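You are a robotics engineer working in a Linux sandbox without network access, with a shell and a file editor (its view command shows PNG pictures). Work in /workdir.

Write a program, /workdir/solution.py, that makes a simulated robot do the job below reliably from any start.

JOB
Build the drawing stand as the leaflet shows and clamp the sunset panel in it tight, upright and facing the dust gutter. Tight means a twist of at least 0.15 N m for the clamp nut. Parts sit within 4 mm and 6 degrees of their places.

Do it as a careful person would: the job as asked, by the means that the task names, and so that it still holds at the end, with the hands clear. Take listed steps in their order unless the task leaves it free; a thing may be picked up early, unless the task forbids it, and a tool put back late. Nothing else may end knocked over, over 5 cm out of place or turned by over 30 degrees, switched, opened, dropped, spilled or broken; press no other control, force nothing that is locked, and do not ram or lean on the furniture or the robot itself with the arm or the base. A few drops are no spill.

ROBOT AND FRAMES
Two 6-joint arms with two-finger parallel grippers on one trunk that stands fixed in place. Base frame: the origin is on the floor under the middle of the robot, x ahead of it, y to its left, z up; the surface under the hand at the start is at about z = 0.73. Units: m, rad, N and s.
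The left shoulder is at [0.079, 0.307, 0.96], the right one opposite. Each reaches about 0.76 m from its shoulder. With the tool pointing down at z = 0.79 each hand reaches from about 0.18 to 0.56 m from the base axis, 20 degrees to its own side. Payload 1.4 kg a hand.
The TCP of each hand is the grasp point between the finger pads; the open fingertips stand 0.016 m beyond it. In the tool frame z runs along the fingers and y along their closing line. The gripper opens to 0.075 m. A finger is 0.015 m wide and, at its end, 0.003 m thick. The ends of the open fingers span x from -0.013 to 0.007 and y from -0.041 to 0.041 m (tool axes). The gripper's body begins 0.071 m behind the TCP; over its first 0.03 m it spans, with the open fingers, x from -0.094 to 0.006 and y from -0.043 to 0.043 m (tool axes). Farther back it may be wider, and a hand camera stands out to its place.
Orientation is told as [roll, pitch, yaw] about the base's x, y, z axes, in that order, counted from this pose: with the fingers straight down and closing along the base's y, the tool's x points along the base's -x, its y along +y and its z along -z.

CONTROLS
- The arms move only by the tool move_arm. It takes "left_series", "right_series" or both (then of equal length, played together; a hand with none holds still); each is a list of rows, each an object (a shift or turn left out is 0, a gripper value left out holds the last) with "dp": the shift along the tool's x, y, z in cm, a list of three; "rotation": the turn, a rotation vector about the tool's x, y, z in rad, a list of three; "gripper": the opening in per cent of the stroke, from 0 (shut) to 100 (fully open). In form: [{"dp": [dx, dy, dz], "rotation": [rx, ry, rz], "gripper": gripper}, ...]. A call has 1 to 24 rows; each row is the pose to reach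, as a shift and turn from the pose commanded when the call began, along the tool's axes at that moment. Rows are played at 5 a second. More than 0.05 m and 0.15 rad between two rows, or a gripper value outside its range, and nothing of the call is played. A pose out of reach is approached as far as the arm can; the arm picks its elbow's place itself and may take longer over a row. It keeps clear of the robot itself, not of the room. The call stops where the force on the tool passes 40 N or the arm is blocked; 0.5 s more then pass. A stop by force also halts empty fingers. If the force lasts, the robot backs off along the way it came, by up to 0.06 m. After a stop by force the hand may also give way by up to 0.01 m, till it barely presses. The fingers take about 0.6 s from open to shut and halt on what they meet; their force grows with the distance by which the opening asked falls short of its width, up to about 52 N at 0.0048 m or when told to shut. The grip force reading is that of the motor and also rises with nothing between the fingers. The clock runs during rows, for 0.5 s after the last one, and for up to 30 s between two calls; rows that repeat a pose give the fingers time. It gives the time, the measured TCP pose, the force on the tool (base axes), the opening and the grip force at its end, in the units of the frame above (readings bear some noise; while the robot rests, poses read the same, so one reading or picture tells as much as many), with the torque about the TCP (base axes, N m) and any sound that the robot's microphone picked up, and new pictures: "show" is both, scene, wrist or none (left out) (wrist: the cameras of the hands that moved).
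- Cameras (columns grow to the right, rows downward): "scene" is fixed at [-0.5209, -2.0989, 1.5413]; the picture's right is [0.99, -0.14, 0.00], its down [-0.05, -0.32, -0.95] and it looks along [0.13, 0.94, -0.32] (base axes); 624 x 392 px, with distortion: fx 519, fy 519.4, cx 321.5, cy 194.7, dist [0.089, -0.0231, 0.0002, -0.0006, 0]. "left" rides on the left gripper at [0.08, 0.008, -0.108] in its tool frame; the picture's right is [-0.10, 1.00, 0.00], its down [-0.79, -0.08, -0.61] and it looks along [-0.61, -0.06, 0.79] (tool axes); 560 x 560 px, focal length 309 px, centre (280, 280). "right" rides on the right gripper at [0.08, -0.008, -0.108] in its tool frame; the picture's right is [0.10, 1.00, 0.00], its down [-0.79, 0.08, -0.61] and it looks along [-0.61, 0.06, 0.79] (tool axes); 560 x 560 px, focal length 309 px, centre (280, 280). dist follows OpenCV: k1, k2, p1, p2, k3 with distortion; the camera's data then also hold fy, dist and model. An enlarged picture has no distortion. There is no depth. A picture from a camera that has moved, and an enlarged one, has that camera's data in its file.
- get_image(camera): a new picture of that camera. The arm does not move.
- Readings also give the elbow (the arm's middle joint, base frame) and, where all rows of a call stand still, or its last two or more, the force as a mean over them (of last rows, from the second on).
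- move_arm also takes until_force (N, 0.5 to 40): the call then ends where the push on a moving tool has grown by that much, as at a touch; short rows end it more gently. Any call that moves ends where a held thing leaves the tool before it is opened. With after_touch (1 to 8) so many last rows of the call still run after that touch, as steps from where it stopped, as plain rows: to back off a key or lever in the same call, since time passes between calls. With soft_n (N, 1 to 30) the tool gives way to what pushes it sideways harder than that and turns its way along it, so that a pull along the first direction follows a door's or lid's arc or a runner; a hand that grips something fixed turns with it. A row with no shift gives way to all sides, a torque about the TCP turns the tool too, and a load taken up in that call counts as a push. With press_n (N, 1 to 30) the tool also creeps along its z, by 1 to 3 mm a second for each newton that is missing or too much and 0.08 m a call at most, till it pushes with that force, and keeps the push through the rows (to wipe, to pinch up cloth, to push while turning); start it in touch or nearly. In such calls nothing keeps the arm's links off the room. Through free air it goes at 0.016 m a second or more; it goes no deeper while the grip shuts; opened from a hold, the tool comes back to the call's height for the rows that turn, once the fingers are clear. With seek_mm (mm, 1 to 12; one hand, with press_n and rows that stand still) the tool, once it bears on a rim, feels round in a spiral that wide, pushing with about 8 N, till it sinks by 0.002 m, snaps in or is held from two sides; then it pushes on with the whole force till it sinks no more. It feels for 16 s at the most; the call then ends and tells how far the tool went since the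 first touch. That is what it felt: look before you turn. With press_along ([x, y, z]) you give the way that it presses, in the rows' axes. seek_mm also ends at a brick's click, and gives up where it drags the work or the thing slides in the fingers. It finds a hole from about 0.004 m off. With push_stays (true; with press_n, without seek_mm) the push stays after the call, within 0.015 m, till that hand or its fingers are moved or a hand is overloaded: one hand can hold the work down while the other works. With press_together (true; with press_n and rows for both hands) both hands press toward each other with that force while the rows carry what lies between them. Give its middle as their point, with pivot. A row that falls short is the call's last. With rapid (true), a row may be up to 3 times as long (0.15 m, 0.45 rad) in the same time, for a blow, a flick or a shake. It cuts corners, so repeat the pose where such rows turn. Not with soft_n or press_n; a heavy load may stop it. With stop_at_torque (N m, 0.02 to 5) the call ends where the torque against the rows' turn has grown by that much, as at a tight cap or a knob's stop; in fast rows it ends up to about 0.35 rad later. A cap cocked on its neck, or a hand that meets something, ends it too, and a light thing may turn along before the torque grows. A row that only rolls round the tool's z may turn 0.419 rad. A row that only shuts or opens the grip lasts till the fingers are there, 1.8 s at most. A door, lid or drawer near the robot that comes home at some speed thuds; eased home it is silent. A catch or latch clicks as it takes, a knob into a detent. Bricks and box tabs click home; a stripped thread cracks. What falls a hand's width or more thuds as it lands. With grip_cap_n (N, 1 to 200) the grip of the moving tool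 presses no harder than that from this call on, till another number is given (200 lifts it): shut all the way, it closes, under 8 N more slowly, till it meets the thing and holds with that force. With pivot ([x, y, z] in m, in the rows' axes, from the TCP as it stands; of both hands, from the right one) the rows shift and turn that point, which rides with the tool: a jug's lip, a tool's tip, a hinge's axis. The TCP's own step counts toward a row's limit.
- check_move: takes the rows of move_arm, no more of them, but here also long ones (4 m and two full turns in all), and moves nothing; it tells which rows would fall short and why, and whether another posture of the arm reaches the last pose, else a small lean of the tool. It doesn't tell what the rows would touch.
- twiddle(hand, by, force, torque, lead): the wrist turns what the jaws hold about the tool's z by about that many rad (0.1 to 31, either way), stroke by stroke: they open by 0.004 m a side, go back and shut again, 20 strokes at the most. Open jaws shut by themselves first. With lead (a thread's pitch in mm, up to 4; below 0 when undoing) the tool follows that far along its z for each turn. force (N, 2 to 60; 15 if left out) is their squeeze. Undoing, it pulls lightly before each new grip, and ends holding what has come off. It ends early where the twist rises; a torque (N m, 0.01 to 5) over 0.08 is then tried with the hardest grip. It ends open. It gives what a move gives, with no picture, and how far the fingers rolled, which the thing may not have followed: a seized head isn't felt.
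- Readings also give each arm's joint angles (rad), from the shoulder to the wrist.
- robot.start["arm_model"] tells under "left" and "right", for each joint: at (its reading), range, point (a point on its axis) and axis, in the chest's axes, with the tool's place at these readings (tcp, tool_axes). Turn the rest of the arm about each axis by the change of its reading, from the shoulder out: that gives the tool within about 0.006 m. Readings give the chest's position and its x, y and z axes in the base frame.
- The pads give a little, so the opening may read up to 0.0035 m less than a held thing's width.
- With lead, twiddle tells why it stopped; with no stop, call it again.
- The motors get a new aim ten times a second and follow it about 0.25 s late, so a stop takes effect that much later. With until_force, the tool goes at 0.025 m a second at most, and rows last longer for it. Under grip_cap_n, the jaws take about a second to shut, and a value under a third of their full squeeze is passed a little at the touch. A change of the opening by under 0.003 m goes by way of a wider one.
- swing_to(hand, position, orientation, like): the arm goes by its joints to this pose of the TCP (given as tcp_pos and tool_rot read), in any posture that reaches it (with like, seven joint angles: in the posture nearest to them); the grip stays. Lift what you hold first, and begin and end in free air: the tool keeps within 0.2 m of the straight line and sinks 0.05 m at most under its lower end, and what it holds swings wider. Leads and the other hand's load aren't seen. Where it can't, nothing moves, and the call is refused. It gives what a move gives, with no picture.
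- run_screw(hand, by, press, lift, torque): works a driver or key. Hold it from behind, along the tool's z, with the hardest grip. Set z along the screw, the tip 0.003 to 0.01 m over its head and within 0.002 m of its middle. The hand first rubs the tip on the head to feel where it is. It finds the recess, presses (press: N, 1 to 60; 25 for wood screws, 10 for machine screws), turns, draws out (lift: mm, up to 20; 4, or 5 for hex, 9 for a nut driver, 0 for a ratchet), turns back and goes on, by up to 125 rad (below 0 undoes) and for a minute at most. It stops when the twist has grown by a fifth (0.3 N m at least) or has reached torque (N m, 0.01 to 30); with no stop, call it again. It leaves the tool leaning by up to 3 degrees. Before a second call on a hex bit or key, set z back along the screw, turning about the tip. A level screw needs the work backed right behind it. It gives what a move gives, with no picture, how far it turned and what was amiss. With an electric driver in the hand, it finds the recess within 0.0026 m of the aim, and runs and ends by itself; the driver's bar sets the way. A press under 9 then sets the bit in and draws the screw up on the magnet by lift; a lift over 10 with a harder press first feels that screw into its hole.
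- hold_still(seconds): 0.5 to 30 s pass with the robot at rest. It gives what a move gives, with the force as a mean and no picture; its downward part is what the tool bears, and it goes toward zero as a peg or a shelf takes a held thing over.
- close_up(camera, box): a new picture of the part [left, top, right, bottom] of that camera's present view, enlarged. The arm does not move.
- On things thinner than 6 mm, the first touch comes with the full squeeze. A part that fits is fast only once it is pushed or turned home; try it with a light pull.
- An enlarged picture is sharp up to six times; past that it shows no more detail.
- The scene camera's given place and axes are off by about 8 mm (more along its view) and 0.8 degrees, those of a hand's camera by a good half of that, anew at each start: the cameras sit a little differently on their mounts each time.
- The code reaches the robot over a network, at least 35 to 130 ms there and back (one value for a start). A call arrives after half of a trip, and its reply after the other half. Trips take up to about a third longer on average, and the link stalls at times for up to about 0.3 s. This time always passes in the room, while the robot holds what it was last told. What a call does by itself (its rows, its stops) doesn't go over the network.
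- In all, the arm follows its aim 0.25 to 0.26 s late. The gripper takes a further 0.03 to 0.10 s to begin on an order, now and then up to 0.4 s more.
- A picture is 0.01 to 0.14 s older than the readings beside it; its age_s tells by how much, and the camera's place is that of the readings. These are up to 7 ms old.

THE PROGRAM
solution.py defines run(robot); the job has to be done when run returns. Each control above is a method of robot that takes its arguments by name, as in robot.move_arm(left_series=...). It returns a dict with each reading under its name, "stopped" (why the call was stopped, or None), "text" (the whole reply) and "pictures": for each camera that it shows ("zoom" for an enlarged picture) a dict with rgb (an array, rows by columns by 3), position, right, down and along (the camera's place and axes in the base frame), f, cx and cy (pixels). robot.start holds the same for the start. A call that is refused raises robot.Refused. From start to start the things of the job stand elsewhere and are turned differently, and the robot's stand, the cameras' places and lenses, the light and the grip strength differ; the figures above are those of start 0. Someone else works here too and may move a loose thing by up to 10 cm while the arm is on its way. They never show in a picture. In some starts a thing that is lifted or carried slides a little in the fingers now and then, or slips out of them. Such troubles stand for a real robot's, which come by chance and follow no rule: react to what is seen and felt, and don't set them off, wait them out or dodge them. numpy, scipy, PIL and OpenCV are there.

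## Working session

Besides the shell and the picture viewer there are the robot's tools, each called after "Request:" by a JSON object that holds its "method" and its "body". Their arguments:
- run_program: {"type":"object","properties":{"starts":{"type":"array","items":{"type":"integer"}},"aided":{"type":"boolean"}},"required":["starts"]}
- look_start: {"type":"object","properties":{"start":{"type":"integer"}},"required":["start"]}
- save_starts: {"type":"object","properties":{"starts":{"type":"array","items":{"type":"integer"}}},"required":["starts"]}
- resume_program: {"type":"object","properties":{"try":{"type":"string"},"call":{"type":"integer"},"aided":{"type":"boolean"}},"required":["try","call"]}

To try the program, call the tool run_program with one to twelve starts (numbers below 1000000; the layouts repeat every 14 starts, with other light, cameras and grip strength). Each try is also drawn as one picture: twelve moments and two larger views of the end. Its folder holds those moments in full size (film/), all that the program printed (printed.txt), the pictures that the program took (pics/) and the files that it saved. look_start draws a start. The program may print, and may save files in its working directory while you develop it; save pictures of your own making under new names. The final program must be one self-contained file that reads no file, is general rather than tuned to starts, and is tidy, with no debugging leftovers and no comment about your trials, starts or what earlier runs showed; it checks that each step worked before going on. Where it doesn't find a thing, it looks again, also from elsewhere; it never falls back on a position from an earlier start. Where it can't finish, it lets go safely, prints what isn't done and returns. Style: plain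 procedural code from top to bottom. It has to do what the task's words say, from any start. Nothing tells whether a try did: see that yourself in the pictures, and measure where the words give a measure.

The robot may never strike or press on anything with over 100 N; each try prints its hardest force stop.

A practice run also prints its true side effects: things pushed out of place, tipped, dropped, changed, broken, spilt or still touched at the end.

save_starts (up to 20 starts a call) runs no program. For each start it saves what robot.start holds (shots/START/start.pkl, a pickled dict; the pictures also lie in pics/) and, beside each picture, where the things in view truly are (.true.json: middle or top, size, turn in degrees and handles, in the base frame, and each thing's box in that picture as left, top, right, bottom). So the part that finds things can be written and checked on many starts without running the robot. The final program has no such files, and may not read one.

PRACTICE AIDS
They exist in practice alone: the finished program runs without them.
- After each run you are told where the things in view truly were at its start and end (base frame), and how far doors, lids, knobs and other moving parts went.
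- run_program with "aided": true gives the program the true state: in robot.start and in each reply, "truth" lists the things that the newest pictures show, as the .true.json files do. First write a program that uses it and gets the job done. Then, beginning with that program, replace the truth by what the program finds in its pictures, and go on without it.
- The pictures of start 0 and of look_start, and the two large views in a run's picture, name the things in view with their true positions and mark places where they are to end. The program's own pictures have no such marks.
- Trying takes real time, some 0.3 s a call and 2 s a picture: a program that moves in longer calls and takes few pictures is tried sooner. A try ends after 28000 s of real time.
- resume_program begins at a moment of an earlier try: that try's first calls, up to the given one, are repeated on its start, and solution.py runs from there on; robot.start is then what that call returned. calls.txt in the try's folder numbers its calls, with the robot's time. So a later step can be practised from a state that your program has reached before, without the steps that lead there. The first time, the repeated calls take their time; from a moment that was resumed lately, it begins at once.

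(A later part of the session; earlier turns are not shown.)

```bash
cd /workdir; cat src/p1_*.py src/p2_*.py
```

```text
"""Build the drawing stand and clamp the sunset panel in it.

The hand cameras find the parts by their outlines and follow them by their edges. One Kalman filter holds the
places of all parts and the errors of both arms, so each picture also calibrates the arm that took it.
Poses are 4 x 4 matrices, small motions are twists (shift, then rotation vector), lengths are metres.
"""
import itertools
import math
from types import SimpleNamespace

import cv2
import numpy as np
from scipy.sparse.csgraph import dijkstra
from scipy.spatial.transform import Rotation

PI = math.pi
MM = 1e-3
TABLE_Z = 0.73
BOARD_Z = 0.739
X, Y, Z = 0, 1, 2
inv = np.linalg.inv
norm = np.linalg.norm


class Failed(Exception):
    """A step did not work out."""


# ---------------------------------------------------------------- frames

def frame(position=(0, 0, 0), rotation=np.eye(3)):
    position = np.asarray(position, float)
    T = np.zeros(np.broadcast_shapes(position.shape[:-1], rotation.shape[:-2]) + (4, 4))
    T[..., :3, :3], T[..., :3, 3], T[..., 3, 3] = rotation, position, 1
    return T


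def shift(x=0.0, y=0.0, z=0.0):
    return frame(np.stack(np.broadcast_arrays(x, y, z), -1))


def turn(axis, angle):
    T = np.tile(np.eye(4), np.shape(angle) + (1, 1))
    i, j = (axis + 1) % 3, (axis + 2) % 3
    T[..., i, i] = T[..., j, j] = np.cos(angle)
    T[..., j, i] = np.sin(angle)
    T[..., i, j] = -T[..., j, i]
    return T


def twist(x):
    x = np.array(x, float)
    return frame(x[..., :3], Rotation.from_rotvec(x[..., 3:]).as_matrix())


def untwist(T):
    return np.concatenate([T[..., :3, 3], Rotation.from_matrix(T[..., :3, :3]).as_rotvec()], -1)


def adjoint(T):
    """The matrix that takes a twist from the frame T to the frame in which T is given."""
    R = T[:3, :3]
    return np.block([[R, np.cross(T[:3, 3], R.T).T], [np.zeros((3, 3)), R]])


def apply(T, points):
    return points @ np.swapaxes(T[..., :3, :3], -1, -2) + T[..., None, :3, 3]


def heading(T):
    return math.atan2(T[1, 0], T[0, 0])


def wrap(angle):
    return (angle + PI) % (2 * PI) - PI


def between(A, B, count):
    """Poses on the straight way from A (left out) to B."""
    return A @ twist(np.arange(1, count + 1)[:, None] / count * untwist(inv(A) @ B))


# ---------------------------------------------------------------- arms

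DOWN = turn(Y, PI)
JOINT_AXES = (Z, Y, Y, Y, Z, X)
LINKS = (shift(), shift(0.02), shift(z=0.264), shift(0.245, 0, 0.06), shift(0.074), shift())
FLANGE = shift(0.1663, 0, -0.044) @ turn(Y, PI / 2)
JOINT_LOW = np.array([-2.0, -1.536, -1.536, -1.536, -1.536, -2.059])
JOINT_HIGH = np.array([2.0, 2.059, 1.483, 1.536, 1.536, 2.059])
LINK_MASSES = ((1, 1.4, (0, 0, 0.13)), (2, 1.0, (0.12, 0, 0.05)), (3, 0.47, (0.06, 0, 0)),
               (4, 0.4, (0.02, 0, 0)), (5, 0.6, (0.08, 0, -0.02)))
JOINT_GIVE = np.array([0, 0.8, 0.4, 5.5, 7, 0]) * 1e-3
JOINT_SLACK = np.array([0, 0.6, 0.6, 1.6, 1.7, 0]) * 1e-3


def chain(root, angles):
    """Frames of the six links and, last, of the tool."""
    frames = [root]
    for j in range(6):
        frames.append(frames[-1] @ LINKS[j] @ turn(JOINT_AXES[j], angles[..., j]))
    return frames[1:] + [frames[-1] @ FLANGE]


def solve_chain(root, T):
    """Joint angles for tool poses, and how much farther the arm could stretch."""
    T = inv(root) @ T @ inv(FLANGE)
    x, y, z = T[..., 0, 3], T[..., 1, 3], T[..., 2, 3]
    swing = np.arctan2(y, x)
    M = turn(Z, -swing) @ T
    pitch = np.arctan2(-M[..., 2, 0], M[..., 0, 0])
    out, up = np.hypot(x, y) - 0.02 - 0.074 * np.cos(pitch), z + 0.074 * np.sin(pitch)
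    span, upper, fore = np.hypot(out, up), 0.264, math.hypot(0.245, 0.06)
    bend = np.arccos(np.clip((span ** 2 - upper ** 2 - fore ** 2) / (2 * upper * fore), -1, 1))
    shoulder = np.arctan2(out, up) - np.arctan2(fore * np.sin(bend), upper + fore * np.cos(bend))
    elbow = bend - math.atan2(0.245, 0.06)
    angles = [swing, shoulder, elbow, pitch - shoulder - elbow, np.arcsin(np.clip(M[..., 1, 0], -1, 1)),
              np.arctan2(-M[..., 1, 2], M[..., 1, 1])]
    return np.stack(angles, -1), upper + fore - span


def sag(angles):
    """How far the arm's weight bends each joint beyond its reading."""
    frames, torque = chain(np.eye(4), angles), np.zeros(angles.shape)
    for link, mass, middle in LINK_MASSES:
        at = frames[link][..., :3, :3] @ middle + frames[link][..., :3, 3]
        for j in range(link + 1):
            arm, axis = at - frames[j][..., :3, 3], frames[j][..., :3, JOINT_AXES[j]]
            torque[..., j] += 9.81 * mass * (axis[..., 1] * arm[..., 0] - axis[..., 0] * arm[..., 1])
    return torque * JOINT_GIVE + np.tanh(torque / 0.05) * JOINT_SLACK


def true_chain(hand, joints=None):
    """Where the links truly are at these joint readings."""
    joints = hand.joints if joints is None else joints
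    return chain(hand.root, joints + hand.zero + hand.play + sag(joints))


def tool_pose(hand):
    return true_chain(hand)[6]


def camera_pose(hand):
    return tool_pose(hand) @ hand.mount


def joints_for(hand, T):
    """Joint readings at which the tool truly is at T, and the room left to the nearest limit."""
    angles, slack = solve_chain(hand.root, T)
    joints = angles - hand.zero - hand.play
    joints = joints - sag(joints)
    room = np.minimum(np.minimum(joints, angles) - JOINT_LOW, JOINT_HIGH - np.maximum(joints, angles)).min(-1)
    return joints, np.minimum(room, 10 * slack)


# ---------------------------------------------------------------- shapes of the things (mm)
# An edge sample is a point, its edge's direction, for the outline of a round thing the signed radius, and a weight:
# the edges on which a thing stands blur into its shadow and count for little.

def line(a, b, count):
    a, b = np.array(a, float), np.array(b, float)
    t = np.arange(1, count + 1)[:, None] / (count + 1)
    return np.c_[a + t * (b - a), np.tile((b - a) / norm(b - a), (count, 1)), 0 * t, 0 * t + (0.15 if a[2] == b[2] == 0 else 1)]


def rectangle(x0, x1, y0, y1, z, nx, ny):
    return np.vstack([line((x0, y, z), (x1, y, z), nx) for y in (y0, y1)]
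                     + [line((x, y0, z), (x, y1, z), ny) for x in (x0, x1)])


def cuboid(box, nx, ny, nz):
    return np.vstack([rectangle(*box[:4], z, nx, ny) for z in box[4:]]
                     + [line((x, y, box[4]), (x, y, box[5]), nz) for x in box[:2] for y in box[2:4]])


def circle(x, y, z, radius, count):
    a = np.arange(count) * 2 * PI / count
    return np.c_[x + radius * np.cos(a), y + radius * np.sin(a), z + 0 * a, -np.sin(a), np.cos(a), 0 * a, 0 * a, 1 + 0 * a]


def rod(x, y, z0, z1, radius, count):
    return np.vstack([line((x, y, z0), (x, y, z1), count) + [0, 0, 0, 0, 0, 0, r, 0] for r in (-radius, radius)])


def carve(box, pockets):
    """Boxes that fill a box but for its pockets (x0, x1, y0, y1, floor)."""
    xs = sorted({*box[0:2], *(v for p in pockets for v in p[0:2])})
    ys = sorted({*box[2:4], *(v for p in pockets for v in p[2:4])})
    boxes = []
    for y0, y1 in zip(ys, ys[1:]):
        for x0, x1 in zip(xs, xs[1:]):
            top = min([box[5]] + [p[4] for p in pockets if p[0] <= x0 < p[1] and p[2] <= y0 < p[3]])
            if boxes and boxes[-1][1:] == [x0, y0, y1, box[4], top]:
                boxes[-1][1] = x1
            elif top > box[4]:
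                boxes.append([x0, x1, y0, y1, box[4], top])
    return boxes


def shape(edges, boxes):
    boxes = np.array(boxes, float).reshape(-1, 3, 2) * MM
    return SimpleNamespace(edges=np.vstack(edges) * [MM, MM, MM, 1, 1, 1, MM, 1], boxes=boxes,
                           bounds=np.c_[boxes[:, :, 0].min(0), boxes[:, :, 1].max(0)])


def base_shape():
    body, recess = [-120, 120, -65, 65, 0, 30], [-101.2, 101.2, -53.2, -16.8, 25.5]
    mortises = [[x - 9.5, x + 9.5, 34.5, 45.5, 8] for x in (-70, 70)]
    edges = [cuboid(body, 30, 18, 5), rectangle(*recess[:4], 30, 24, 6), rectangle(*recess, 12, 3)]
    edges += [rectangle(*m[:4], 30, 7, 5) for m in mortises] + [rod(x, 5, 30, 40, 3, 4) for x in (-80, 80)]
    return shape(edges, carve(body, mortises + [recess]) + [[x - 2, x + 2, 3, 7, 30, 44] for x in (-80, 80)])


def post_shape():
    body = [-12.85, 12.85, -8.9, 8.9, -75, 75]
    edges = [cuboid(body, 7, 5, 24)]
    for s in (-1, 1):
        edges += [line((x, y, 75 * s), (x, y, 93.5 * s), 5) for x in (-9, 9) for y in (-5, 5)]
        edges.append(rectangle(-7.5, 7.5, -3.5, 3.5, 95 * s, 5, 2))
    return shape(edges, [body, [-9, 9, -5, 5, -93.5, 93.5], [-7.5, 7.5, -3.5, 3.5, -95, 95]])


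def ledge_shape():
    body, groove = [-100, 100, -18, 18, 0, 24], [-92.2, 92.2, 6.45, 13.55, 8.5]
    edges = [cuboid(body, 28, 8, 5), rectangle(*groove[:4], 24, 26, 2)]
    return shape(edges + [circle(x, -7, 24, 3.6, 12) for x in (-80, 80)], carve(body, [groove]))


def gutter_shape():
    body = [-100, 100, -17, 17, 0, 20]
    return shape([cuboid(body, 36, 8, 4)], [body])


def rail_shape():
    body, mortises = [-95, 95, -11, 11, 0, 22], [[x - 9.5, x + 9.5, -5.5, 5.5, 0] for x in (-70, 70)]
    edges = [cuboid(body, 30, 6, 6), rod(0, 0, 22, 45, 3, 8)] + [rectangle(*m[:4], 22, 6, 4) for m in mortises]
    return shape(edges, carve(body, mortises) + [[-2, 2, -2, 2, 22, 47]])


def panel_shape():
    body = [-90, 90, -3, 3, 0, 163]
    return shape([cuboid(body, 30, 0, 30)], [body])


def clamp_shape():
    plate = [-25, 25, -26.5, 26.5, 12, 22]
    edges = [rectangle(*plate[:4], 22, 14, 14), rectangle(*plate[:4], 0, 14, 0), circle(0, 7.6, 22, 3.7, 14)]
    edges += [line((x, y, 0), (x, y, 22), 6) for x in plate[:2] for y in plate[2:4]]
    edges += [line((x, -10, 12), (x, 18, 12), 8) for x in plate[:2]]
    return shape(edges, [plate, [-25, 25, -26.5, -23.5, 0, 12], [-25, 25, 21.5, 26.5, 0, 12]])


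def nut_shape():
    edges = [circle(0, 0, 14, 13.2, 24), circle(0, 0, 14, 4.2, 12), circle(0, 0, 4, 13.5, 24), circle(0, 0, 0, 9.2, 16),
             rod(0, 0, 4, 14, 13.7, 4)]
    corners = 12.8 * np.exp(1j * np.radians([15, 30, 45, 60, 75]))
    return shape(edges, [[-c.real, c.real, -c.imag, c.imag, 4, 14] for c in corners] + [[-8, 8, -4, 4, 0, 4], [-4, 4, -8, 8, 0, 4]])


def block_shape():
    body = [-70, 70, -35, 35, 0, 28]
    return shape([cuboid(body, 24, 12, 6)], carve(body, [[-70, 70, -3.5, 3.5, 8]]))


def board_shape():
    """Only the near half of the drawing board is used; its frame lies in the middle of its front edge."""
    edges = [line((-370, 0, z), (370, 0, z), 80) for z in (0, 9)] + [line((x, 0, 9), (x, 260, 9), 30) for x in (-370, 370)]
    return shape(edges, [[-370, 370, 0, 490, 0, 9]])


FINGER_Z = np.array([16, 11, 5, -3, -11, -22, -35, -47, -60])
FINGER_BACK = np.interp(-FINGER_Z, [-16, -5, 37, 52], [-5, -15.5, -54, -94])
FINGER_THICK = np.interp(-FINGER_Z, [-16, -7, 0, 11, 47], [3, 4.4, 5.5, 7.5, 22])


def finger_edges(width):
    """The outline of both fingers as their camera sees it, in the tool's frame."""
    half, edges = width / 2 / MM, []
    for s in (-1, 1):
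        edges += [line((5.3, s * (half + 4.4), 6.8), (5.5, s * (half + 7.45), -11.2), 8),
                  line((5.5, s * (half + 7.45), -11.2), (5.9, s * (half + 22.2), -47.2), 16),
                  line((6.7, s * (half + 0.5), 13.55), (6.7, s * (half + 2.5), 13.55), 4),
                  line((-15.45, s * half, 4.8), (-53.85, s * (half + 2.6), -37.2), 20)]
    return np.vstack(edges) * [MM, MM, MM, 1, 1, 1, MM, 1]


def gripper_boxes(width):
    half, boxes = width / 2 / MM, [[-94, 6, -60, 60, -88, -60]]
    for k, s in itertools.product(range(1, len(FINGER_Z)), (-1, 1)):
        boxes.append([FINGER_BACK[k], 7, *sorted((s * half, s * (half + FINGER_THICK[k]))), FINGER_Z[k], FINGER_Z[k - 1]])
    return np.array(boxes).reshape(-1, 3, 2) * MM


SHAPES = {"base": base_shape(), "post 1": post_shape(), "post 2": post_shape(), "ledge": ledge_shape(),
          "gutter": gutter_shape(), "rail": rail_shape(), "panel": panel_shape(), "clamp": clamp_shape(),
          "nut": nut_shape(), "block": block_shape(), "board": board_shape()}
# The turns that leave a thing as it was, and how the things rest that do not lie on their underside.
SYMMETRIES = {kind: turn(Z, np.arange(count) * 2 * PI / count) for kind, count in
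              dict(base=1, ledge=1, gutter=2, rail=2, panel=1, clamp=1, nut=24, block=2, board=1).items()}
SYMMETRIES["post"] = np.array([np.eye(4), turn(X, PI), turn(Y, PI), turn(Z, PI)])
RESTING = {"post": shift(z=0.009) @ turn(X, PI / 2), "panel": shift(z=0.008)}
```

```bash
cd /workdir; cat src/p3_*.py src/p4_*.py
```

```text
# ---------------------------------------------------------------- what is known, and how surely
# A hand has 24 states: the place of its root, its joints' zeros, their play, and its camera's mount.
# A thing has 6: its pose, in the frame of what carries it (a hand, another thing, or None for the room).
# The trust in a thing's pose falls below zero when pictures that should show it there do not.

ROOT_DOUBT = [0.015, 0.006, 0.003, 0.005, 0.007, 0.002]
ZERO_DOUBT = [0.012, 0.012, 0.012, 0.055, 0.035, 0.04]
PLAY_DOUBT = np.array([0.0026, 0.0016, 0.0016, 0.003, 0.003, 0.003])
PLAY_RENEWAL = np.array([1.5, 0.2, 0.1, 0.05, 0.05, 0.05])
MOUNT_DOUBT = [0.005, 0.005, 0.005, 0.006, 0.006, 0.006]
FULL_TRUST = 0.5
ROOT_OFFSET = shift(z=0.005) @ turn(Y, -0.006)


def read_pose(reading, name):
    return frame(reading[name + "_tcp_pos"], Rotation.from_euler("xyz", reading[name + "_tool_rot"]).as_matrix()) @ DOWN


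def picture_pose(picture):
    axes = np.c_[picture["right"], picture["down"], picture["along"]]
    return frame(picture["position"], Rotation.from_matrix(axes).as_matrix())


def new_world(robot):
    start, hands, things = robot.start, [], {}
    for name, side in (("left", 1), ("right", -1)):
        shoulder, tool = shift(0.06, 0.3 * side, 0.96), read_pose(start, name)
        mount = inv(tool) @ picture_pose(start["pictures"][name])
        hands.append(SimpleNamespace(
            name=name, side=side, at=24 * len(hands), shoulder=shoulder, root=shoulder @ ROOT_OFFSET,
            zero=np.zeros(6), play=np.zeros(6), given_mount=mount, mount=mount, aim=tool, sees_fingers=False,
            joints=solve_chain(shoulder, tool)[0], width=start[name + "_grip_width"]))
    for name, form in SHAPES.items():
        things[name] = SimpleNamespace(name=name, kind=name.split()[0], shape=form, at=48 + 6 * len(things),
                                       pose=None, carrier=None, trust=0.0)
    doubt = np.r_[np.tile(np.r_[ROOT_DOUBT, ZERO_DOUBT, PLAY_DOUBT, MOUNT_DOUBT], 2), np.ones(6 * len(things))]
    return SimpleNamespace(robot=robot, reading=start, hands=hands, things=things, cov=np.diag(doubt ** 2),
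                           random=np.random.default_rng(0), nut_twist=0.0)


def known(w):
    return [thing for thing in w.things.values() if is_known(thing)]


def is_known(item):
    return item is None or is_hand(item) or (item.pose is not None and is_known(item.carrier))


def other_hand(w, hand):
    return w.hands[hand is w.hands[0]]


def is_hand(carrier):
    return hasattr(carrier, "joints")


def place_of(item):
    """The pose in the room of a thing, of a hand's tool, or of the room itself (None)."""
    if item is None:
        return np.eye(4)
    return tool_pose(item) if is_hand(item) else place_of(item.carrier) @ item.pose


def sensitivity(w, item):
    """How the states move a thing or a tool, as twists in the room's frame."""
    if item is None:
        return np.zeros((6, len(w.cov)))
    if is_hand(item):
        J = sensitivity(w, None)
        axes = np.array([adjoint(F)[:, 3 + axis] for F, axis in zip(true_chain(item), JOINT_AXES)]).T
        J[:, item.at:item.at + 18] = np.c_[adjoint(item.root), axes, axes]
    else:
        J = sensitivity(w, item.carrier)
        J[:, item.at:item.at + 6] = adjoint(place_of(item))
    return J


def as_seen(w, hand, item):
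    """The pose of a thing or tool in a hand's camera, and how the states move it there, in its own axes."""
    T, camera = place_of(item), camera_pose(hand)
    J = sensitivity(w, item) - sensitivity(w, hand)
    J[:, hand.at + 18:hand.at + 24] -= adjoint(camera)
    return inv(camera) @ T, adjoint(inv(T)) @ J


def learn(w, G, change, information):
    """Kalman step: a measurement with this information has changed the estimate of G times the states."""
    gain = w.cov @ G.T
    spread = G @ gain
    step = gain @ np.linalg.solve(spread, change)
    w.cov = w.cov - gain @ np.linalg.solve(np.eye(len(G)) + information @ spread, information) @ gain.T
    w.cov = (w.cov + w.cov.T) / 2
    for hand in w.hands:
        root, zero, play, mount = step[hand.at:hand.at + 24].reshape(4, 6)
        hand.root, hand.mount = hand.root @ twist(root), hand.mount @ twist(mount)
        hand.zero, hand.play = hand.zero + zero, hand.play + play
    for thing in known(w):
        thing.pose = thing.pose @ twist(step[thing.at:thing.at + 6])


def add_doubt(w, thing, doubt, about=None):
    """The thing may have moved by about this much, in the frame `about` (else the room's axes at its middle)."""
    T = place_of(thing)
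    if about is None:
        about = frame(apply(T, thing.shape.bounds.mean(1)[None])[0])
    A = adjoint(inv(T) @ about) * doubt
    w.cov[thing.at:thing.at + 6, thing.at:thing.at + 6] += A @ A.T


def assume(w, thing, carrier, T, doubt, about=None):
    """Start afresh with a thing: it is at T in the room and moves with the carrier."""
    thing.carrier, thing.pose, thing.trust = carrier, inv(place_of(carrier)) @ T, FULL_TRUST
    w.cov[thing.at:thing.at + 6] = w.cov[:, thing.at:thing.at + 6] = 0
    add_doubt(w, thing, doubt, about)


def note_joints(w, hand, joints):
    """Take in an arm's joint readings; a joint that has moved settles anew within its play."""
    moved = abs(joints - hand.joints).sum()
    keep = np.exp(-moved / 1.5 - PLAY_RENEWAL * min(moved / 0.02, 1))
    play = slice(hand.at + 12, hand.at + 18)
    w.cov[play] *= keep[:, None]
    w.cov[:, play] *= keep
    w.cov[play, play] += np.diag((1 - keep ** 2) * PLAY_DOUBT ** 2)
    hand.joints, hand.play = joints, hand.play * keep


def recall(w, postures):
    """Set the arms, in thought only, to these joint readings."""
    for hand, joints in zip(w.hands, postures):
        note_joints(w, hand, joints)


def snapshot(w):
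    return w.cov.copy(), [(item, dict(vars(item))) for item in (*w.hands, *w.things.values())]


def roll_back(w, state):
    w.cov = state[0].copy()
    for item, values in state[1]:
        vars(item).update(values)


# ---------------------------------------------------------------- following things by their edges

DIRECTIONS = 12
EDGE_NOISE = 0.3
SHAPE_NOISE = 0.0002
INDEPENDENT_EDGES = 40


def new_view(w, hand, picture):
    """Gradients and edge pixels of a picture and, for each direction, the distance (quarter pixels) to such an edge."""
    light = cv2.GaussianBlur((picture["rgb"].astype(np.float32) / 255) ** 2.2, (0, 0), 0.7)
    gx, gy = (cv2.Scharr(351 * (light + 0.004) ** 0.227, -1, k, 1 - k) / 2 for k in (1, 0))
    edge = cv2.Canny(gx.astype(np.int16), gy.astype(np.int16), 40, 70, L2gradient=True) > 0
    angle = np.arctan2(*(cv2.blur(product.sum(2), (3, 3)) for product in (2 * gx * gy, gx * gx - gy * gy))) / 2
    distance = []
    for k in range(DIRECTIONS):
        alike = edge & (abs((angle * DIRECTIONS / PI - k + DIRECTIONS / 2) % DIRECTIONS - DIRECTIONS / 2) < 1.2)
        distance.append(np.minimum(4 * cv2.distanceTransform((~alike).astype(np.uint8), cv2.DIST_L2, 3), 255))
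    pixels = np.argwhere(edge)[:, ::-1]
    return SimpleNamespace(hand=hand, postures=[h.joints for h in w.hands], picture=picture, f=picture["f"], size=len(light),
                           centre=np.array([picture["cx"], picture["cy"]]) - 0.5, distance=np.array(distance, np.uint8),
                           edge_pixels=np.stack([pixels, pixels + np.c_[-np.sin(angle[edge]), np.cos(angle[edge])]], 1),
                           gradients=[cv2.Scharr(light, -1, k, 1 - k) / 32 for k in (1, 0)],
                           gain=80 * (cv2.GaussianBlur(light, (0, 0), 1.5) + 0.004) ** -0.773,
                           tint=np.median(tints(picture["rgb"][::8, ::8]), (0, 1)))


def tints(rgb):
    """The logarithms of red and of green over blue."""
    return np.log((rgb[..., :2] + 4.0) / (rgb[..., 2:] + 4.0))


def sector_of(normals):
    return np.rint(np.arctan2(normals[..., 1], normals[..., 0]) * DIRECTIONS / PI).astype(int) % DIRECTIONS


def project(view, points):
    return view.f * points[..., :2] / np.maximum(points[..., 2:], 0.01) + view.centre


def pixel_of(view, uv):
    """Rows and columns for picture points, kept inside the picture."""
    uv = np.clip(uv + 0.5, 0, view.size - 1).astype(int)
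    return uv[..., 1], uv[..., 0]


def hidden_by(points, T, boxes, margin):
    """Which points (camera frame) lie behind the boxes of a thing at T (camera frame)."""
    eye = inv(T)[:3, 3]
    rays = (points @ T[:3, :3])[:, None] + 1e-12
    t0, t1 = (boxes[:, :, 0] - margin - eye) / rays, (boxes[:, :, 1] + margin - eye) / rays
    enter, leave = np.minimum(t0, t1).max(2), np.maximum(t0, t1).min(2)
    reach = 1 - 3 * max(margin, 0) / norm(points, axis=1)[:, None]
    return ((enter < leave) & (enter < reach) & (leave > 0)).any(1)


def sight_blockers(w, hand, item):
    """Everything but the item that may hide it from the hand's camera, as poses with boxes."""
    to_camera = inv(camera_pose(hand))
    blockers = [(to_camera @ place_of(t), t.shape.boxes) for t in known(w) if t is not item]
    blockers += [(to_camera @ tool_pose(h), gripper_boxes(h.width)) for h in w.hands]
    return blockers + [(to_camera, PLATFORM)]


def in_sight(view, points, blockers):
    uv = project(view, points)
    seen = (points[:, 2] > 0.03) & (uv > 4).all(1) & (uv < view.size - 5).all(1)
    for T, boxes in blockers:
        seen[seen] = ~hidden_by(points[seen], T, boxes, 0.0007)
    return seen


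def visible_edges(view, form, T, blockers):
    """Points and weighted directions (the thing's frame) of the edge samples in sight with the thing at T."""
    points, along, radius = form.edges[:, :3], form.edges[:, 3:6], form.edges[:, 6:7]
    rays = points - inv(T)[:3, 3]
    across = np.cross(rays / norm(rays, axis=1)[:, None], along)
    points = points + radius * across / (norm(across, axis=1)[:, None] + 1e-9)
    seen = in_sight(view, apply(T, points), blockers) & (norm(across, axis=1) > 0.25)
    seen[seen] = ~hidden_by(apply(T, points[seen]), T, form.boxes, -0.0001)
    return points[seen], (along * form.edges[:, 7:])[seen]


def edge_normals(view, T, points, along):
    uv = project(view, apply(T, points))
    step = project(view, apply(T, points + 1e-4 * along)) - uv
    return uv, step[..., ::-1] * [-1, 1] / (norm(step, axis=-1)[..., None] + 1e-12)


def find_edges(view, uv, normals, radius):
    """How far along each normal the likeliest edge lies, and how clear it is (0 to 1)."""
    steps, tangents = np.arange(-radius - 1, radius + 1.1, 0.5), normals[:, ::-1] * [1, -1]
    across, along, gain = 0, 0, view.gain[pixel_of(view, uv)][:, None] / 3
    for side in (-1.2, 0, 1.2):
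        at = ((uv + side * tangents)[:, None] + steps[:, None] * normals[:, None]).astype(np.float32)
        gx, gy = (cv2.remap(g, at, None, cv2.INTER_CUBIC) * gain for g in view.gradients)
        across = across + gx * normals[:, None, :1] + gy * normals[:, None, 1:]
        along = along + gx * tangents[:, None, :1] + gy * tangents[:, None, 1:]
    across, along = norm(across, axis=2), norm(along, axis=2)[:, 1:-1]
    before, peak, after, steps = across[:, :-2], across[:, 1:-1], across[:, 2:], steps[1:-1]
    merit = (peak >= before) * (peak > after) * (peak > 2.5) * (peak > 2 * along) * np.sqrt(peak)
    merit = merit * np.exp(-0.5 * (steps / (0.6 * radius)) ** 2)
    best = np.arange(len(uv)), merit.argmax(1)
    before, peak, after = before[best], peak[best], after[best]
    fine = np.clip(0.25 * (before - after) / (before - 2 * peak + after - 1e-9), -0.5, 0.5)
    return steps[best[1]] + fine, (merit[best] > 0) * peak / (peak + 6)


def edge_jacobian(view, T, points, normals):
    seen = apply(T, points)
    depth = seen[:, 2:]
    pull = view.f / depth * np.c_[normals, -(normals * seen[:, :2]).sum(1)[:, None] / depth] @ T[:3, :3]
    return np.c_[pull, np.cross(points, pull)]


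def edge_weights(J, along):
    """The information in each sample: the picture and the shape both err, and neighbouring samples err alike."""
    noise = EDGE_NOISE ** 2 + (SHAPE_NOISE * norm(J[:, :3], axis=1)) ** 2
    return norm(along, axis=1) * min(0.5, INDEPENDENT_EDGES / len(J)) / noise


def refine_pose(view, form, expected, spread, change, blockers):
    """Pull a shape onto the nearest edges, starting at `expected` changed by a twist."""
    prior = inv(spread)
    for k, radius in enumerate((4, 3, 2, 2)):
        T = expected @ twist(change)
        if k % 2 == 0:
            points, along = visible_edges(view, form, T, blockers)
        if len(points) < 15:
            return None
        uv, normals = edge_normals(view, T, points, along)
        offset, clarity = find_edges(view, uv, normals, radius)
        found = uv + offset[:, None] * normals
        for _ in range(3):
            miss = ((found - project(view, apply(T, points))) * normals).sum(1)
            J = edge_jacobian(view, T, points, normals)
            off = miss / np.hypot(1, 2 * SHAPE_NOISE * norm(J[:, :3], axis=1))
            weight = clarity / (1 + (off / (0.3 * radius)) ** 2) ** 2 * edge_weights(J, along)
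            information = J.T @ (J * weight[:, None])
            T = T @ twist(np.linalg.solve(information + prior, J.T @ (weight * miss) - prior @ change))
            change = untwist(inv(expected) @ T)
    match = (np.sqrt(clarity) * np.exp(-0.5 * (off / 0.7) ** 2)).mean()
    surprise, met = change @ prior @ change, (abs(off) < 0.9) & (clarity > 0)
    crossing = (abs(along) < 0.7) * norm(along, axis=1)[:, None]
    return SimpleNamespace(change=change, information=information, count=len(points), surprise=surprise, share=met.mean(),
                           support=((met @ crossing + 2) / (crossing.sum(0) + 3)).min(), merit=match - 0.004 * surprise)


def likely_changes(w, view, points, along, expected, spread):
    """A few twists, within the spread, that bring edge samples near to edges: a swarm that narrows step by step."""
    pick = w.random.permutation(len(points))[:90]
    points, along = points[pick], along[pick]
    root = np.linalg.cholesky(spread)
    effect = edge_jacobian(view, expected, points, edge_normals(view, expected, points, along)[1]) @ root
    _, pixels, axes = np.linalg.svd(effect / math.sqrt(len(points)), full_matrices=False)
    root, blur = root @ axes.T, pixels[0] / 2
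    swarm = w.random.normal(size=(int(np.clip(120 * pixels[1], 200, 2500)), 6)) * 1.3
    while blur > 0.5:
        uv, normals = edge_normals(view, expected @ twist(swarm @ root.T), points, along)
        distance = view.distance[(sector_of(normals), *pixel_of(view, uv))] / 4
        merit = (1 / (1 + (distance / max(blur, 1.2)) ** 2)).mean(1) - 0.003 * (swarm ** 2).sum(1)
        ranked, leaders = swarm[np.argsort(-merit)], []
        while len(ranked) and len(leaders) < 16:
            leaders.append(ranked[0])
            ranked = ranked[norm((ranked - ranked[0]) * pixels, axis=1) > max(0.7 * blur, 1.5)]
        blur *= 0.62
        if blur <= 0.5:
            return list(np.array(leaders[:3]) @ root.T)
        parents = np.array(leaders)[(len(leaders) * w.random.random(min(len(swarm), 900)) ** 2).astype(int)]
        swarm = np.r_[leaders, parents + w.random.normal(size=parents.shape) * np.minimum(0.6, blur / pixels)]
    return []


def fit_shape(w, view, form, expected, spread, blockers):
    """The best fit of a shape that is expected at a pose in the camera with this covariance, or None."""
    points, along = visible_edges(view, form, expected, blockers)
    if len(points) < 15:
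        return None
    starts = [np.zeros(6)] + likely_changes(w, view, points, along, expected, spread)
    fits = [refine_pose(view, form, expected, spread, change, blockers) for change in starts]
    return max((fit for fit in fits if fit), key=lambda fit: fit.merit, default=None)


def fit_thing(w, view, thing):
    expected, G = as_seen(w, view.hand, thing)
    fit = fit_shape(w, view, thing.shape, expected, G @ w.cov @ G.T, sight_blockers(w, view.hand, thing))
    if fit:
        fit.G = G
    return fit


def follow_fingers(w, view):
    """Learn from the fingers' outline how the camera sits on the hand. Tells whether it was clear."""
    expected, G = as_seen(w, view.hand, view.hand)
    form = SimpleNamespace(edges=finger_edges(view.hand.width), boxes=np.zeros((0, 3, 2)))
    fit = fit_shape(w, view, form, expected, G @ w.cov @ G.T, [])
    if fit is None or fit.share < 0.6:
        return False
    learn(w, G, fit.change, fit.information)
    return True
```

```bash
cd /workdir; cat src/p5_*.py src/p6_*.py
```

```text
# ---------------------------------------------------------------- keeping clear

PLATFORM = np.array([[[-0.2, 0.185], [-0.42, 0.42], [0.83, 0.89]]])
TABLE = np.array([[[-1, 2], [-2, 2], [0, TABLE_Z]]])
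# In the drawing board's frame: the leaflet that stands on it, and the other kit with its leaflet beside it.
NEIGHBOURS = np.array([[-340, 100, 278 + 24 * k, 480, 0, 80 + 66 * k] for k in range(4)]
                      + [[-1200, -425, 20, 400, 0, 55], [-1200, -590, 0, 400, 0, 170], [-1200, -430, 260, 480, 0, 280]]
                      ).reshape(-1, 3, 2) * MM
# Balls (x, y, z, radius) that cover the links, by link.
ARM_BALLS = {1: np.array([[0, 0, z, 45] for z in (70, 140, 210, 264)]) * MM,
             2: np.array([[x, 0, min(x, 60), 40] for x in (50, 100, 150, 200, 245)]) * MM,
             3: np.array([[37, 0, 30, 36], [74, 0, 0, 36], [74, 0, 60, 40]]) * MM,
             6: np.array([[-44, 0, z, 33] for z in (-100, -130, -160, -185)]
                         + [[x, y, -76, 17] for x in (-79, -56, -32, -9) for y in (-44, -15, 15, 44)]
                         + [[x, 0, -119, 15] for x in (0, 30, 60)] + [[87, y, -119, 19] for y in (-8, 8)]) * MM}
FINGER_BALLS = np.array([[x, thick / 2, min(z, 14.5), thick / 2] for z, back, thick in zip(FINGER_Z, FINGER_BACK, FINGER_THICK)
                         for x in np.linspace(back + thick / 2, 7 - thick / 2, 3)]) * MM
ARMS_GAP = 0.015


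def finger_balls(width):
    finger = FINGER_BALLS + [0, width / 2, 0, 0]
    return np.r_[finger, finger * [1, -1, 1, 1]]


def thing_balls(thing):
    """Points all through a thing, as balls without size."""
    axes = [np.linspace(low, high, int((high - low) / 0.03) + 2) for low, high in thing.shape.bounds]
    return np.array(list(itertools.product(*axes, [0.0])))


def moved_balls(T, balls):
    middles = apply(T, balls[:, :3])
    return np.concatenate([middles, np.broadcast_to(balls[:, 3:], middles.shape[:-1] + (1,))], -1)


def arm_balls(hand, joints, width, load=None):
    frames = true_chain(hand, joints)
    parts = [moved_balls(frames[link], balls) for link, balls in ARM_BALLS.items()]
    parts.append(moved_balls(frames[6], finger_balls(width)))
    if load:
        parts.append(moved_balls(frames[6] @ load.pose, thing_balls(load)))
    return np.concatenate(parts, -2)


def box_distance(points, boxes):
    beyond = abs(points[..., None, :] - boxes.mean(2)) - np.ptp(boxes, axis=2) / 2
    return (norm(np.maximum(beyond, 0), axis=-1) + np.minimum(beyond.max(-1), 0)).min(-1)


def gap_to(balls, solids):
    """The least distance of each set of balls from solids (poses with boxes); beyond 5 cm it is only a bound."""
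    least = np.ones(balls.shape[:-2])
    for T, boxes in solids:
        points = (balls[..., :3] - T[:3, 3]) @ T[:3, :3]
        gap = box_distance(points, np.c_[boxes[:, :, 0].min(0), boxes[:, :, 1].max(0)][None]) - balls[..., 3]
        near = gap < 0.05
        if len(boxes) > 1 and near.any():
            gap[near] = box_distance(points[near], boxes) - balls[..., 3][near]
        least = np.minimum(least, gap.min(-1))
    return least


def gap_between(balls, others):
    apart = norm(balls[..., :, None, :3] - others[..., None, :, :3], axis=-1)
    return (apart - balls[..., :, None, 3] - others[..., None, :, 3]).min((-1, -2))


def held_by(w, hand):
    return next((thing for thing in known(w) if thing.carrier is hand), None)


def solids(w, without=()):
    """All that stands still, but for the things with these names."""
    found = [(np.eye(4), PLATFORM), (np.eye(4), TABLE)]
    found += [(place_of(t), t.shape.boxes) for t in known(w) if not is_hand(t.carrier) and t.name not in without]
    if w.things["board"].pose is not None:
        found.append((place_of(w.things["board"]), NEIGHBOURS))
    return found


def clearance(w, hand, joints):
    """How far the arm, with what it holds, keeps from everything at each row of joint readings."""
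    other = other_hand(w, hand)
    balls = arm_balls(hand, joints, hand.width, held_by(w, hand))
    others = arm_balls(other, other.joints, other.width, held_by(w, other))
    return np.minimum(gap_to(balls, solids(w)), gap_between(balls, others) - ARMS_GAP)


JOINT_LEVER = np.array([0.45, 0.45, 0.4, 0.25, 0.2, 0.13])


def free_route(w, hand, goal, gap):
    """Postures, from the present one to the goal, between which the joints can turn evenly and keep the gap; or None."""
    ends = np.array([hand.joints, goal])
    end_gaps = clearance(w, hand, ends) - 0.002
    tools = true_chain(hand, ends)[6]
    raised = [shift(z=up) @ T @ shift(z=-back) for T in tools for up in (0, 0.04, 0.09, 0.15, 0.21) for back in (0, 0.06, 0.12)]
    raised, room = joints_for(hand, np.array(raised))
    near = np.repeat(raised, 3, 0) + w.random.normal(size=(3 * len(raised), 6)) * 0.15
    far = ends[0] + w.random.random((90, 1)) * (ends[1] - ends[0]) + w.random.normal([0, -0.3, -0.2, 0, 0, 0], 0.4, (90, 6))
    spare = np.r_[raised[room > 0], np.clip(np.r_[near, far], JOINT_LOW + 0.15, JOINT_HIGH - 0.15)]
    nodes = np.r_[ends, spare[clearance(w, hand, spare) > min(gap, *end_gaps)]]
    length = norm((nodes[:, None] - nodes) * JOINT_LEVER, axis=2)
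    cost, passed = length + 0.05, set()

    def blocked(way):
        from_ends = norm((way[:, None] - ends) * JOINT_LEVER, axis=2)
        return (clearance(w, hand, way) < np.minimum(gap, (end_gaps + 0.05 * from_ends).min(1))).any()

    for _ in range(400):
        before = dijkstra(cost, indices=1, return_predecessors=True)[1]
        if before[0] < 0:
            break
        route = [0]
        while route[-1] != 1:
            route.append(before[route[-1]])
        for i, j in zip(route, route[1:]):
            way = np.linspace(nodes[i], nodes[j], int(length[i, j] / 0.012) + 4)
            if (i, j) not in passed and (blocked(way[2::5]) or blocked(way)):
                cost[[i, j]] *= 1.02
                cost[:, [i, j]] *= 1.02
                cost[i, j] = cost[j, i] = 0
                break
            passed.add((i, j))
        else:
            return nodes[route]
    return None


# ---------------------------------------------------------------- moving

STROKE = 0.075
STIFFNESS = np.array([300, 300, 250, 14, 14, 11])
SHAKE = np.outer([1, -0.85, 0.7, -0.55, 0.4, -0.2, 0], [3, 5, -6, 14, -14, 12]) * 1e-3


def take_reading(w, reading):
    w.reading = reading
    for hand in w.hands:
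        note_joints(w, hand, solve_chain(hand.shoulder, read_pose(reading, hand.name))[0])
        hand.width = reading[hand.name + "_grip_width"]


def check_holds(w):
    for hand in w.hands:
        thing = held_by(w, hand)
        if thing and hand.width < 0.0015:
            thing.pose, thing.carrier, thing.trust = None, None, -1.0
            raise Failed(f"the {thing.name} slipped out of the fingers")


def aimed_joints(hand):
    return solve_chain(hand.shoulder, hand.aim)[0]


def aimed_pose(hand):
    """Where the tool would truly be if nothing held it back."""
    return true_chain(hand, aimed_joints(hand))[6]


def play(w, moves, opening=None, **options):
    """Play rows of joint readings, given as (hand, rows) pairs of equal length. Tells why it stopped, or None."""
    for first in range(0, len(moves[0][1]), 24):
        series, aims = {}, {}
        for hand, rows in moves:
            aims[hand.name] = chain(hand.shoulder, np.array(rows[first:first + 24]))[6]
            grip = {} if opening is None else {"gripper": float(np.clip(100 * opening / STROKE, 0, 100))}
            series[hand.name + "_series"] = [{"dp": (100 * x[:3]).tolist(), "rotation": x[3:].tolist(), **grip}
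                                             for x in untwist(inv(hand.aim) @ aims[hand.name])]
        take_reading(w, w.robot.move_arm(**series, **options))
        for hand, _ in moves:
            hand.aim = read_pose(w.reading, hand.name) if w.reading["stopped"] else aims[hand.name][-1]
        if w.reading["stopped"]:
            break
    check_holds(w)
    return w.reading["stopped"]


def evenly(hand, postures, pace):
    """Rows through these postures, starting at the present aim, with the tool moving `pace` metres a row at most."""
    rows = [aimed_joints(hand)]
    for goal in postures:
        fine = chain(hand.shoulder, np.linspace(rows[-1], goal, 9))[6]
        steps = untwist(inv(fine[:-1]) @ fine[1:])
        longest = 8 * max(norm(steps[:, :3], axis=1).max(), norm(steps[:, 3:], axis=1).max() / 3)
        rows += list(np.linspace(rows[-1], goal, int(longest / pace) + 2)[1:])
    return rows[1:]


def go_through(w, hand, postures, pace, exactly=False, opening=None):
    """Move through free air. To end exactly, a dying shake frees the joints from their friction."""
    rows = evenly(hand, postures, pace)
    stopped = play(w, [(hand, rows + list(rows[-1] + SHAKE if exactly else []))], opening)
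    off = untwist(inv(hand.aim) @ read_pose(w.reading, hand.name))
    if exactly or norm(off[:3]) > 0.004 or norm(off[3:]) > 0.025:
        hand.aim = hand.aim @ twist(off * (0.6 if norm(off[:3]) < 0.002 else 1))
    if stopped or norm(off[:3]) > 0.02 or norm(off[3:]) > 0.1:
        raise Failed(f"the {hand.name} arm did not get there ({stopped or 'it fell short'})")


def travel(w, hand, joints, opening=None):
    """Go to a posture by a way that touches nothing."""
    if norm((joints - hand.joints) * JOINT_LEVER) > 0.003:
        routes = (free_route(w, hand, joints, gap) for gap in (0.015, 0.01, 0.005))
        route = next((route for route in routes if route is not None), None)
        if route is None:
            raise Failed(f"the {hand.name} arm has no free way")
        go_through(w, hand, route[1:], 0.03 if held_by(w, hand) else 0.043)
    if opening is not None and abs(opening - hand.width) > 0.002:
        set_grip(w, hand, opening)


def postures_for(hand, poses):
    joints, room = joints_for(hand, np.array(poses))
    if room.min() < -0.02:
        raise Failed(f"a pose is out of the {hand.name} arm's reach")
    return joints


def straight(A, B):
    step = untwist(inv(A) @ B)
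    return between(A, B, int(max(norm(step[:3]) / 0.02, norm(step[3:]) / 0.1)) + 1)


def glide(w, hand, T, pace=0.02, exactly=False, opening=None):
    """Take the tool straight to the pose T."""
    go_through(w, hand, postures_for(hand, straight(tool_pose(hand), T)), pace, exactly, opening)


def settle(w, hand, T, points, tolerance):
    """Correct the tool by its readings until these points (tool frame) are where they would be with it at T."""
    for _ in range(10):
        miss = (apply(tool_pose(hand), points) - apply(T, points)) * [1, 1, 0.6]
        if norm(miss, axis=1).max() < tolerance:
            break
        glide(w, hand, T, 0.008, True)
        tolerance *= 1.08


def press_through(w, hand, rows, **options):
    """Play rows whether or not something holds the tool back. A tremor keeps the joints free."""
    tremor = 0.6 * SHAKE[0] * (-1) ** np.arange(len(rows))[:, None]
    tremor[-1] = 0
    return play(w, [(hand, rows + tremor)], **options)


def bearing(hand, poses, point, forces):
    """Rows that hold the tool at these poses while a point of it (tool frame) bears on something with these forces."""
    rows = postures_for(hand, poses)
    frames = true_chain(hand, rows)
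    at = frames[6][:, :3, :3] @ point + frames[6][:, :3, 3]
    torques = [(F[:, :3, axis] * np.cross(at - F[:, :3, 3], forces)).sum(1) for F, axis in zip(frames, JOINT_AXES)]
    return rows + np.transpose(torques) / STIFFNESS


def set_grip(w, hand, opening, **options):
    play(w, [(hand, [aimed_joints(hand)])], opening, **options)


def park(w, hand):
    travel(w, hand, np.array([0.35 * hand.side, -0.35, 0.2, 1.25, 0, 0]), None if held_by(w, hand) else STROKE)


# ---------------------------------------------------------------- looking

def take_view(w, hand, zoom_on=None):
    """A new picture, enlarged round the given points of the room if they fill only a small part of it."""
    picture = None
    if zoom_on is not None:
        lens = w.robot.start["pictures"][hand.name]
        size, seen = len(lens["rgb"]), apply(inv(camera_pose(hand)), zoom_on)
        uv = lens["f"] * seen[:, :2] / np.maximum(seen[:, 2:], 0.01) + [lens["cx"], lens["cy"]]
        side = int(max(np.ptp(uv, axis=0).max() + 50, 160))
        if side < 0.8 * size:
            left, top = np.clip((uv.min(0) + uv.max(0) - side) / 2, 0, size - side).astype(int).tolist()
            picture = w.robot.close_up(camera=hand.name, box=[left, top, left + side, top + side])["pictures"]["zoom"]
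    picture = picture or w.robot.get_image(camera=hand.name)["pictures"][hand.name]
    note_joints(w, hand, solve_chain(hand.shoulder, picture_pose(picture) @ inv(hand.given_mount))[0])
    return new_view(w, hand, picture)


def loosen(w, thing, scale=1.0):
    """Allow for the thing having slid in the fingers, or having been pushed where it stands."""
    if is_hand(thing.carrier):
        add_doubt(w, thing, scale * np.array([0.006, 0.0015, 0.006, 0.03, 0.15, 0.03]), tool_pose(thing.carrier))
    else:
        add_doubt(w, thing, scale * np.array([0.01, 0.01, 0.002, 0.02, 0.02, 0.08]))


def witness(thing, fit):
    """How much one fit speaks for the thing being there, or against it."""
    return (fit.merit - 0.42) * min(2 * fit.count / len(thing.shape.edges), 1)


def follow_things(w, view, wanted=()):
    """Fit all known things in a view, the surest first. Gives the fits, with `good` set on those learnt from.

    A wanted thing that does not fit well is searched for farther from where it should be.
    """
    def sureness(thing):
        points = visible_edges(view, thing.shape, as_seen(w, view.hand, thing)[0], [])[0]
        return len(points) / (1e-6 + w.cov.diagonal()[thing.at:thing.at + 6] @ [1, 1, 1, 0.01, 0.01, 0.01]) ** 0.25

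    fits = {}
    for thing in sorted(known(w), key=sureness, reverse=True):
        fit = fit_thing(w, view, thing)
        if fit and fit.count >= 25:
            if thing.name in wanted and (fit.share < 0.65 or fit.support < 0.4 or fit.surprise > 25):
                cov = w.cov.copy()
                loosen(w, thing)
                wider = fit_thing(w, view, thing)
                if wider and wider.share > 0.55 and wider.merit > fit.merit + 0.03:
                    fit = wider
                else:
                    w.cov = cov
            fits[thing.name], thing.trust = fit, np.clip(thing.trust + witness(thing, fit), -FULL_TRUST, FULL_TRUST)
            fit.good = fit.share > 0.55 and fit.support > 0.25 and fit.surprise < (35 if thing.name in wanted else 18)
            if fit.good:
                learn(w, fit.G, fit.change, fit.information)
    return fits


def look(w, hand, *wanted, zoom_on=None):
    """Take a picture and learn from it. Tells whether it showed all the wanted things."""
    names = {thing.name for thing in wanted}
    fits = follow_things(w, take_view(w, hand, zoom_on), names)
    return names <= {name for name, fit in fits.items() if fit.good}


def corners(thing, T=None):
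    return apply(place_of(thing) if T is None else T, np.array(list(itertools.product(*thing.shape.bounds))))


def middle(thing):
    return corners(thing).mean(0)


def doubt_left(w, hand, joints, spot, things):
    """How unsure the things' places near a spot would still be after a picture from this posture."""
    lens, present = w.robot.start["pictures"][hand.name], hand.joints
    view = SimpleNamespace(f=lens["f"], centre=np.array([lens["cx"], lens["cy"]]), size=len(lens["rgb"]))
    hand.joints, variance = joints, 0
    for thing in things:
        T, information = inv(camera_pose(hand)) @ place_of(thing), np.diag(np.repeat([0.003, 0.01], 3) ** -2.0)
        points, along = visible_edges(view, thing.shape, T, sight_blockers(w, hand, thing))
        if len(points) >= 35:
            J = edge_jacobian(view, T, points, edge_normals(view, T, points, along)[1])
            J = np.sqrt(edge_weights(J, along))[:, None] * J @ adjoint(inv(place_of(thing)) @ frame(spot))
            information += J.T @ J
        variance += inv(information).diagonal()[:3].sum()
    hand.joints = present
    return math.sqrt(variance)


def go_to_see(w, hand, spot, things):
    """Bring a camera to where it sees the things near a spot well. Tells whether there was such a place."""
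    bearing, rise, roll, reach, dip = w.random.uniform([-PI, 0.1, -1.3, 0.16, 0.1], [PI, 1.45, 1.3, 0.34, 0.5], (6000, 5)).T
    cameras = frame(spot) @ turn(Z, bearing) @ turn(X, PI / 2 + rise) @ turn(Z, roll) @ shift(z=-reach)
    joints, room = joints_for(hand, cameras @ turn(X, -dip) @ inv(hand.mount))
    joints = joints[room > 0.08][:600]
    joints = joints[clearance(w, hand, joints) > 0.03][:50]
    for posture in sorted(joints, key=lambda posture: doubt_left(w, hand, posture, spot, things))[:3]:
        try:
            travel(w, hand, posture)
            return True
        except Failed:
            continue
    return False
```

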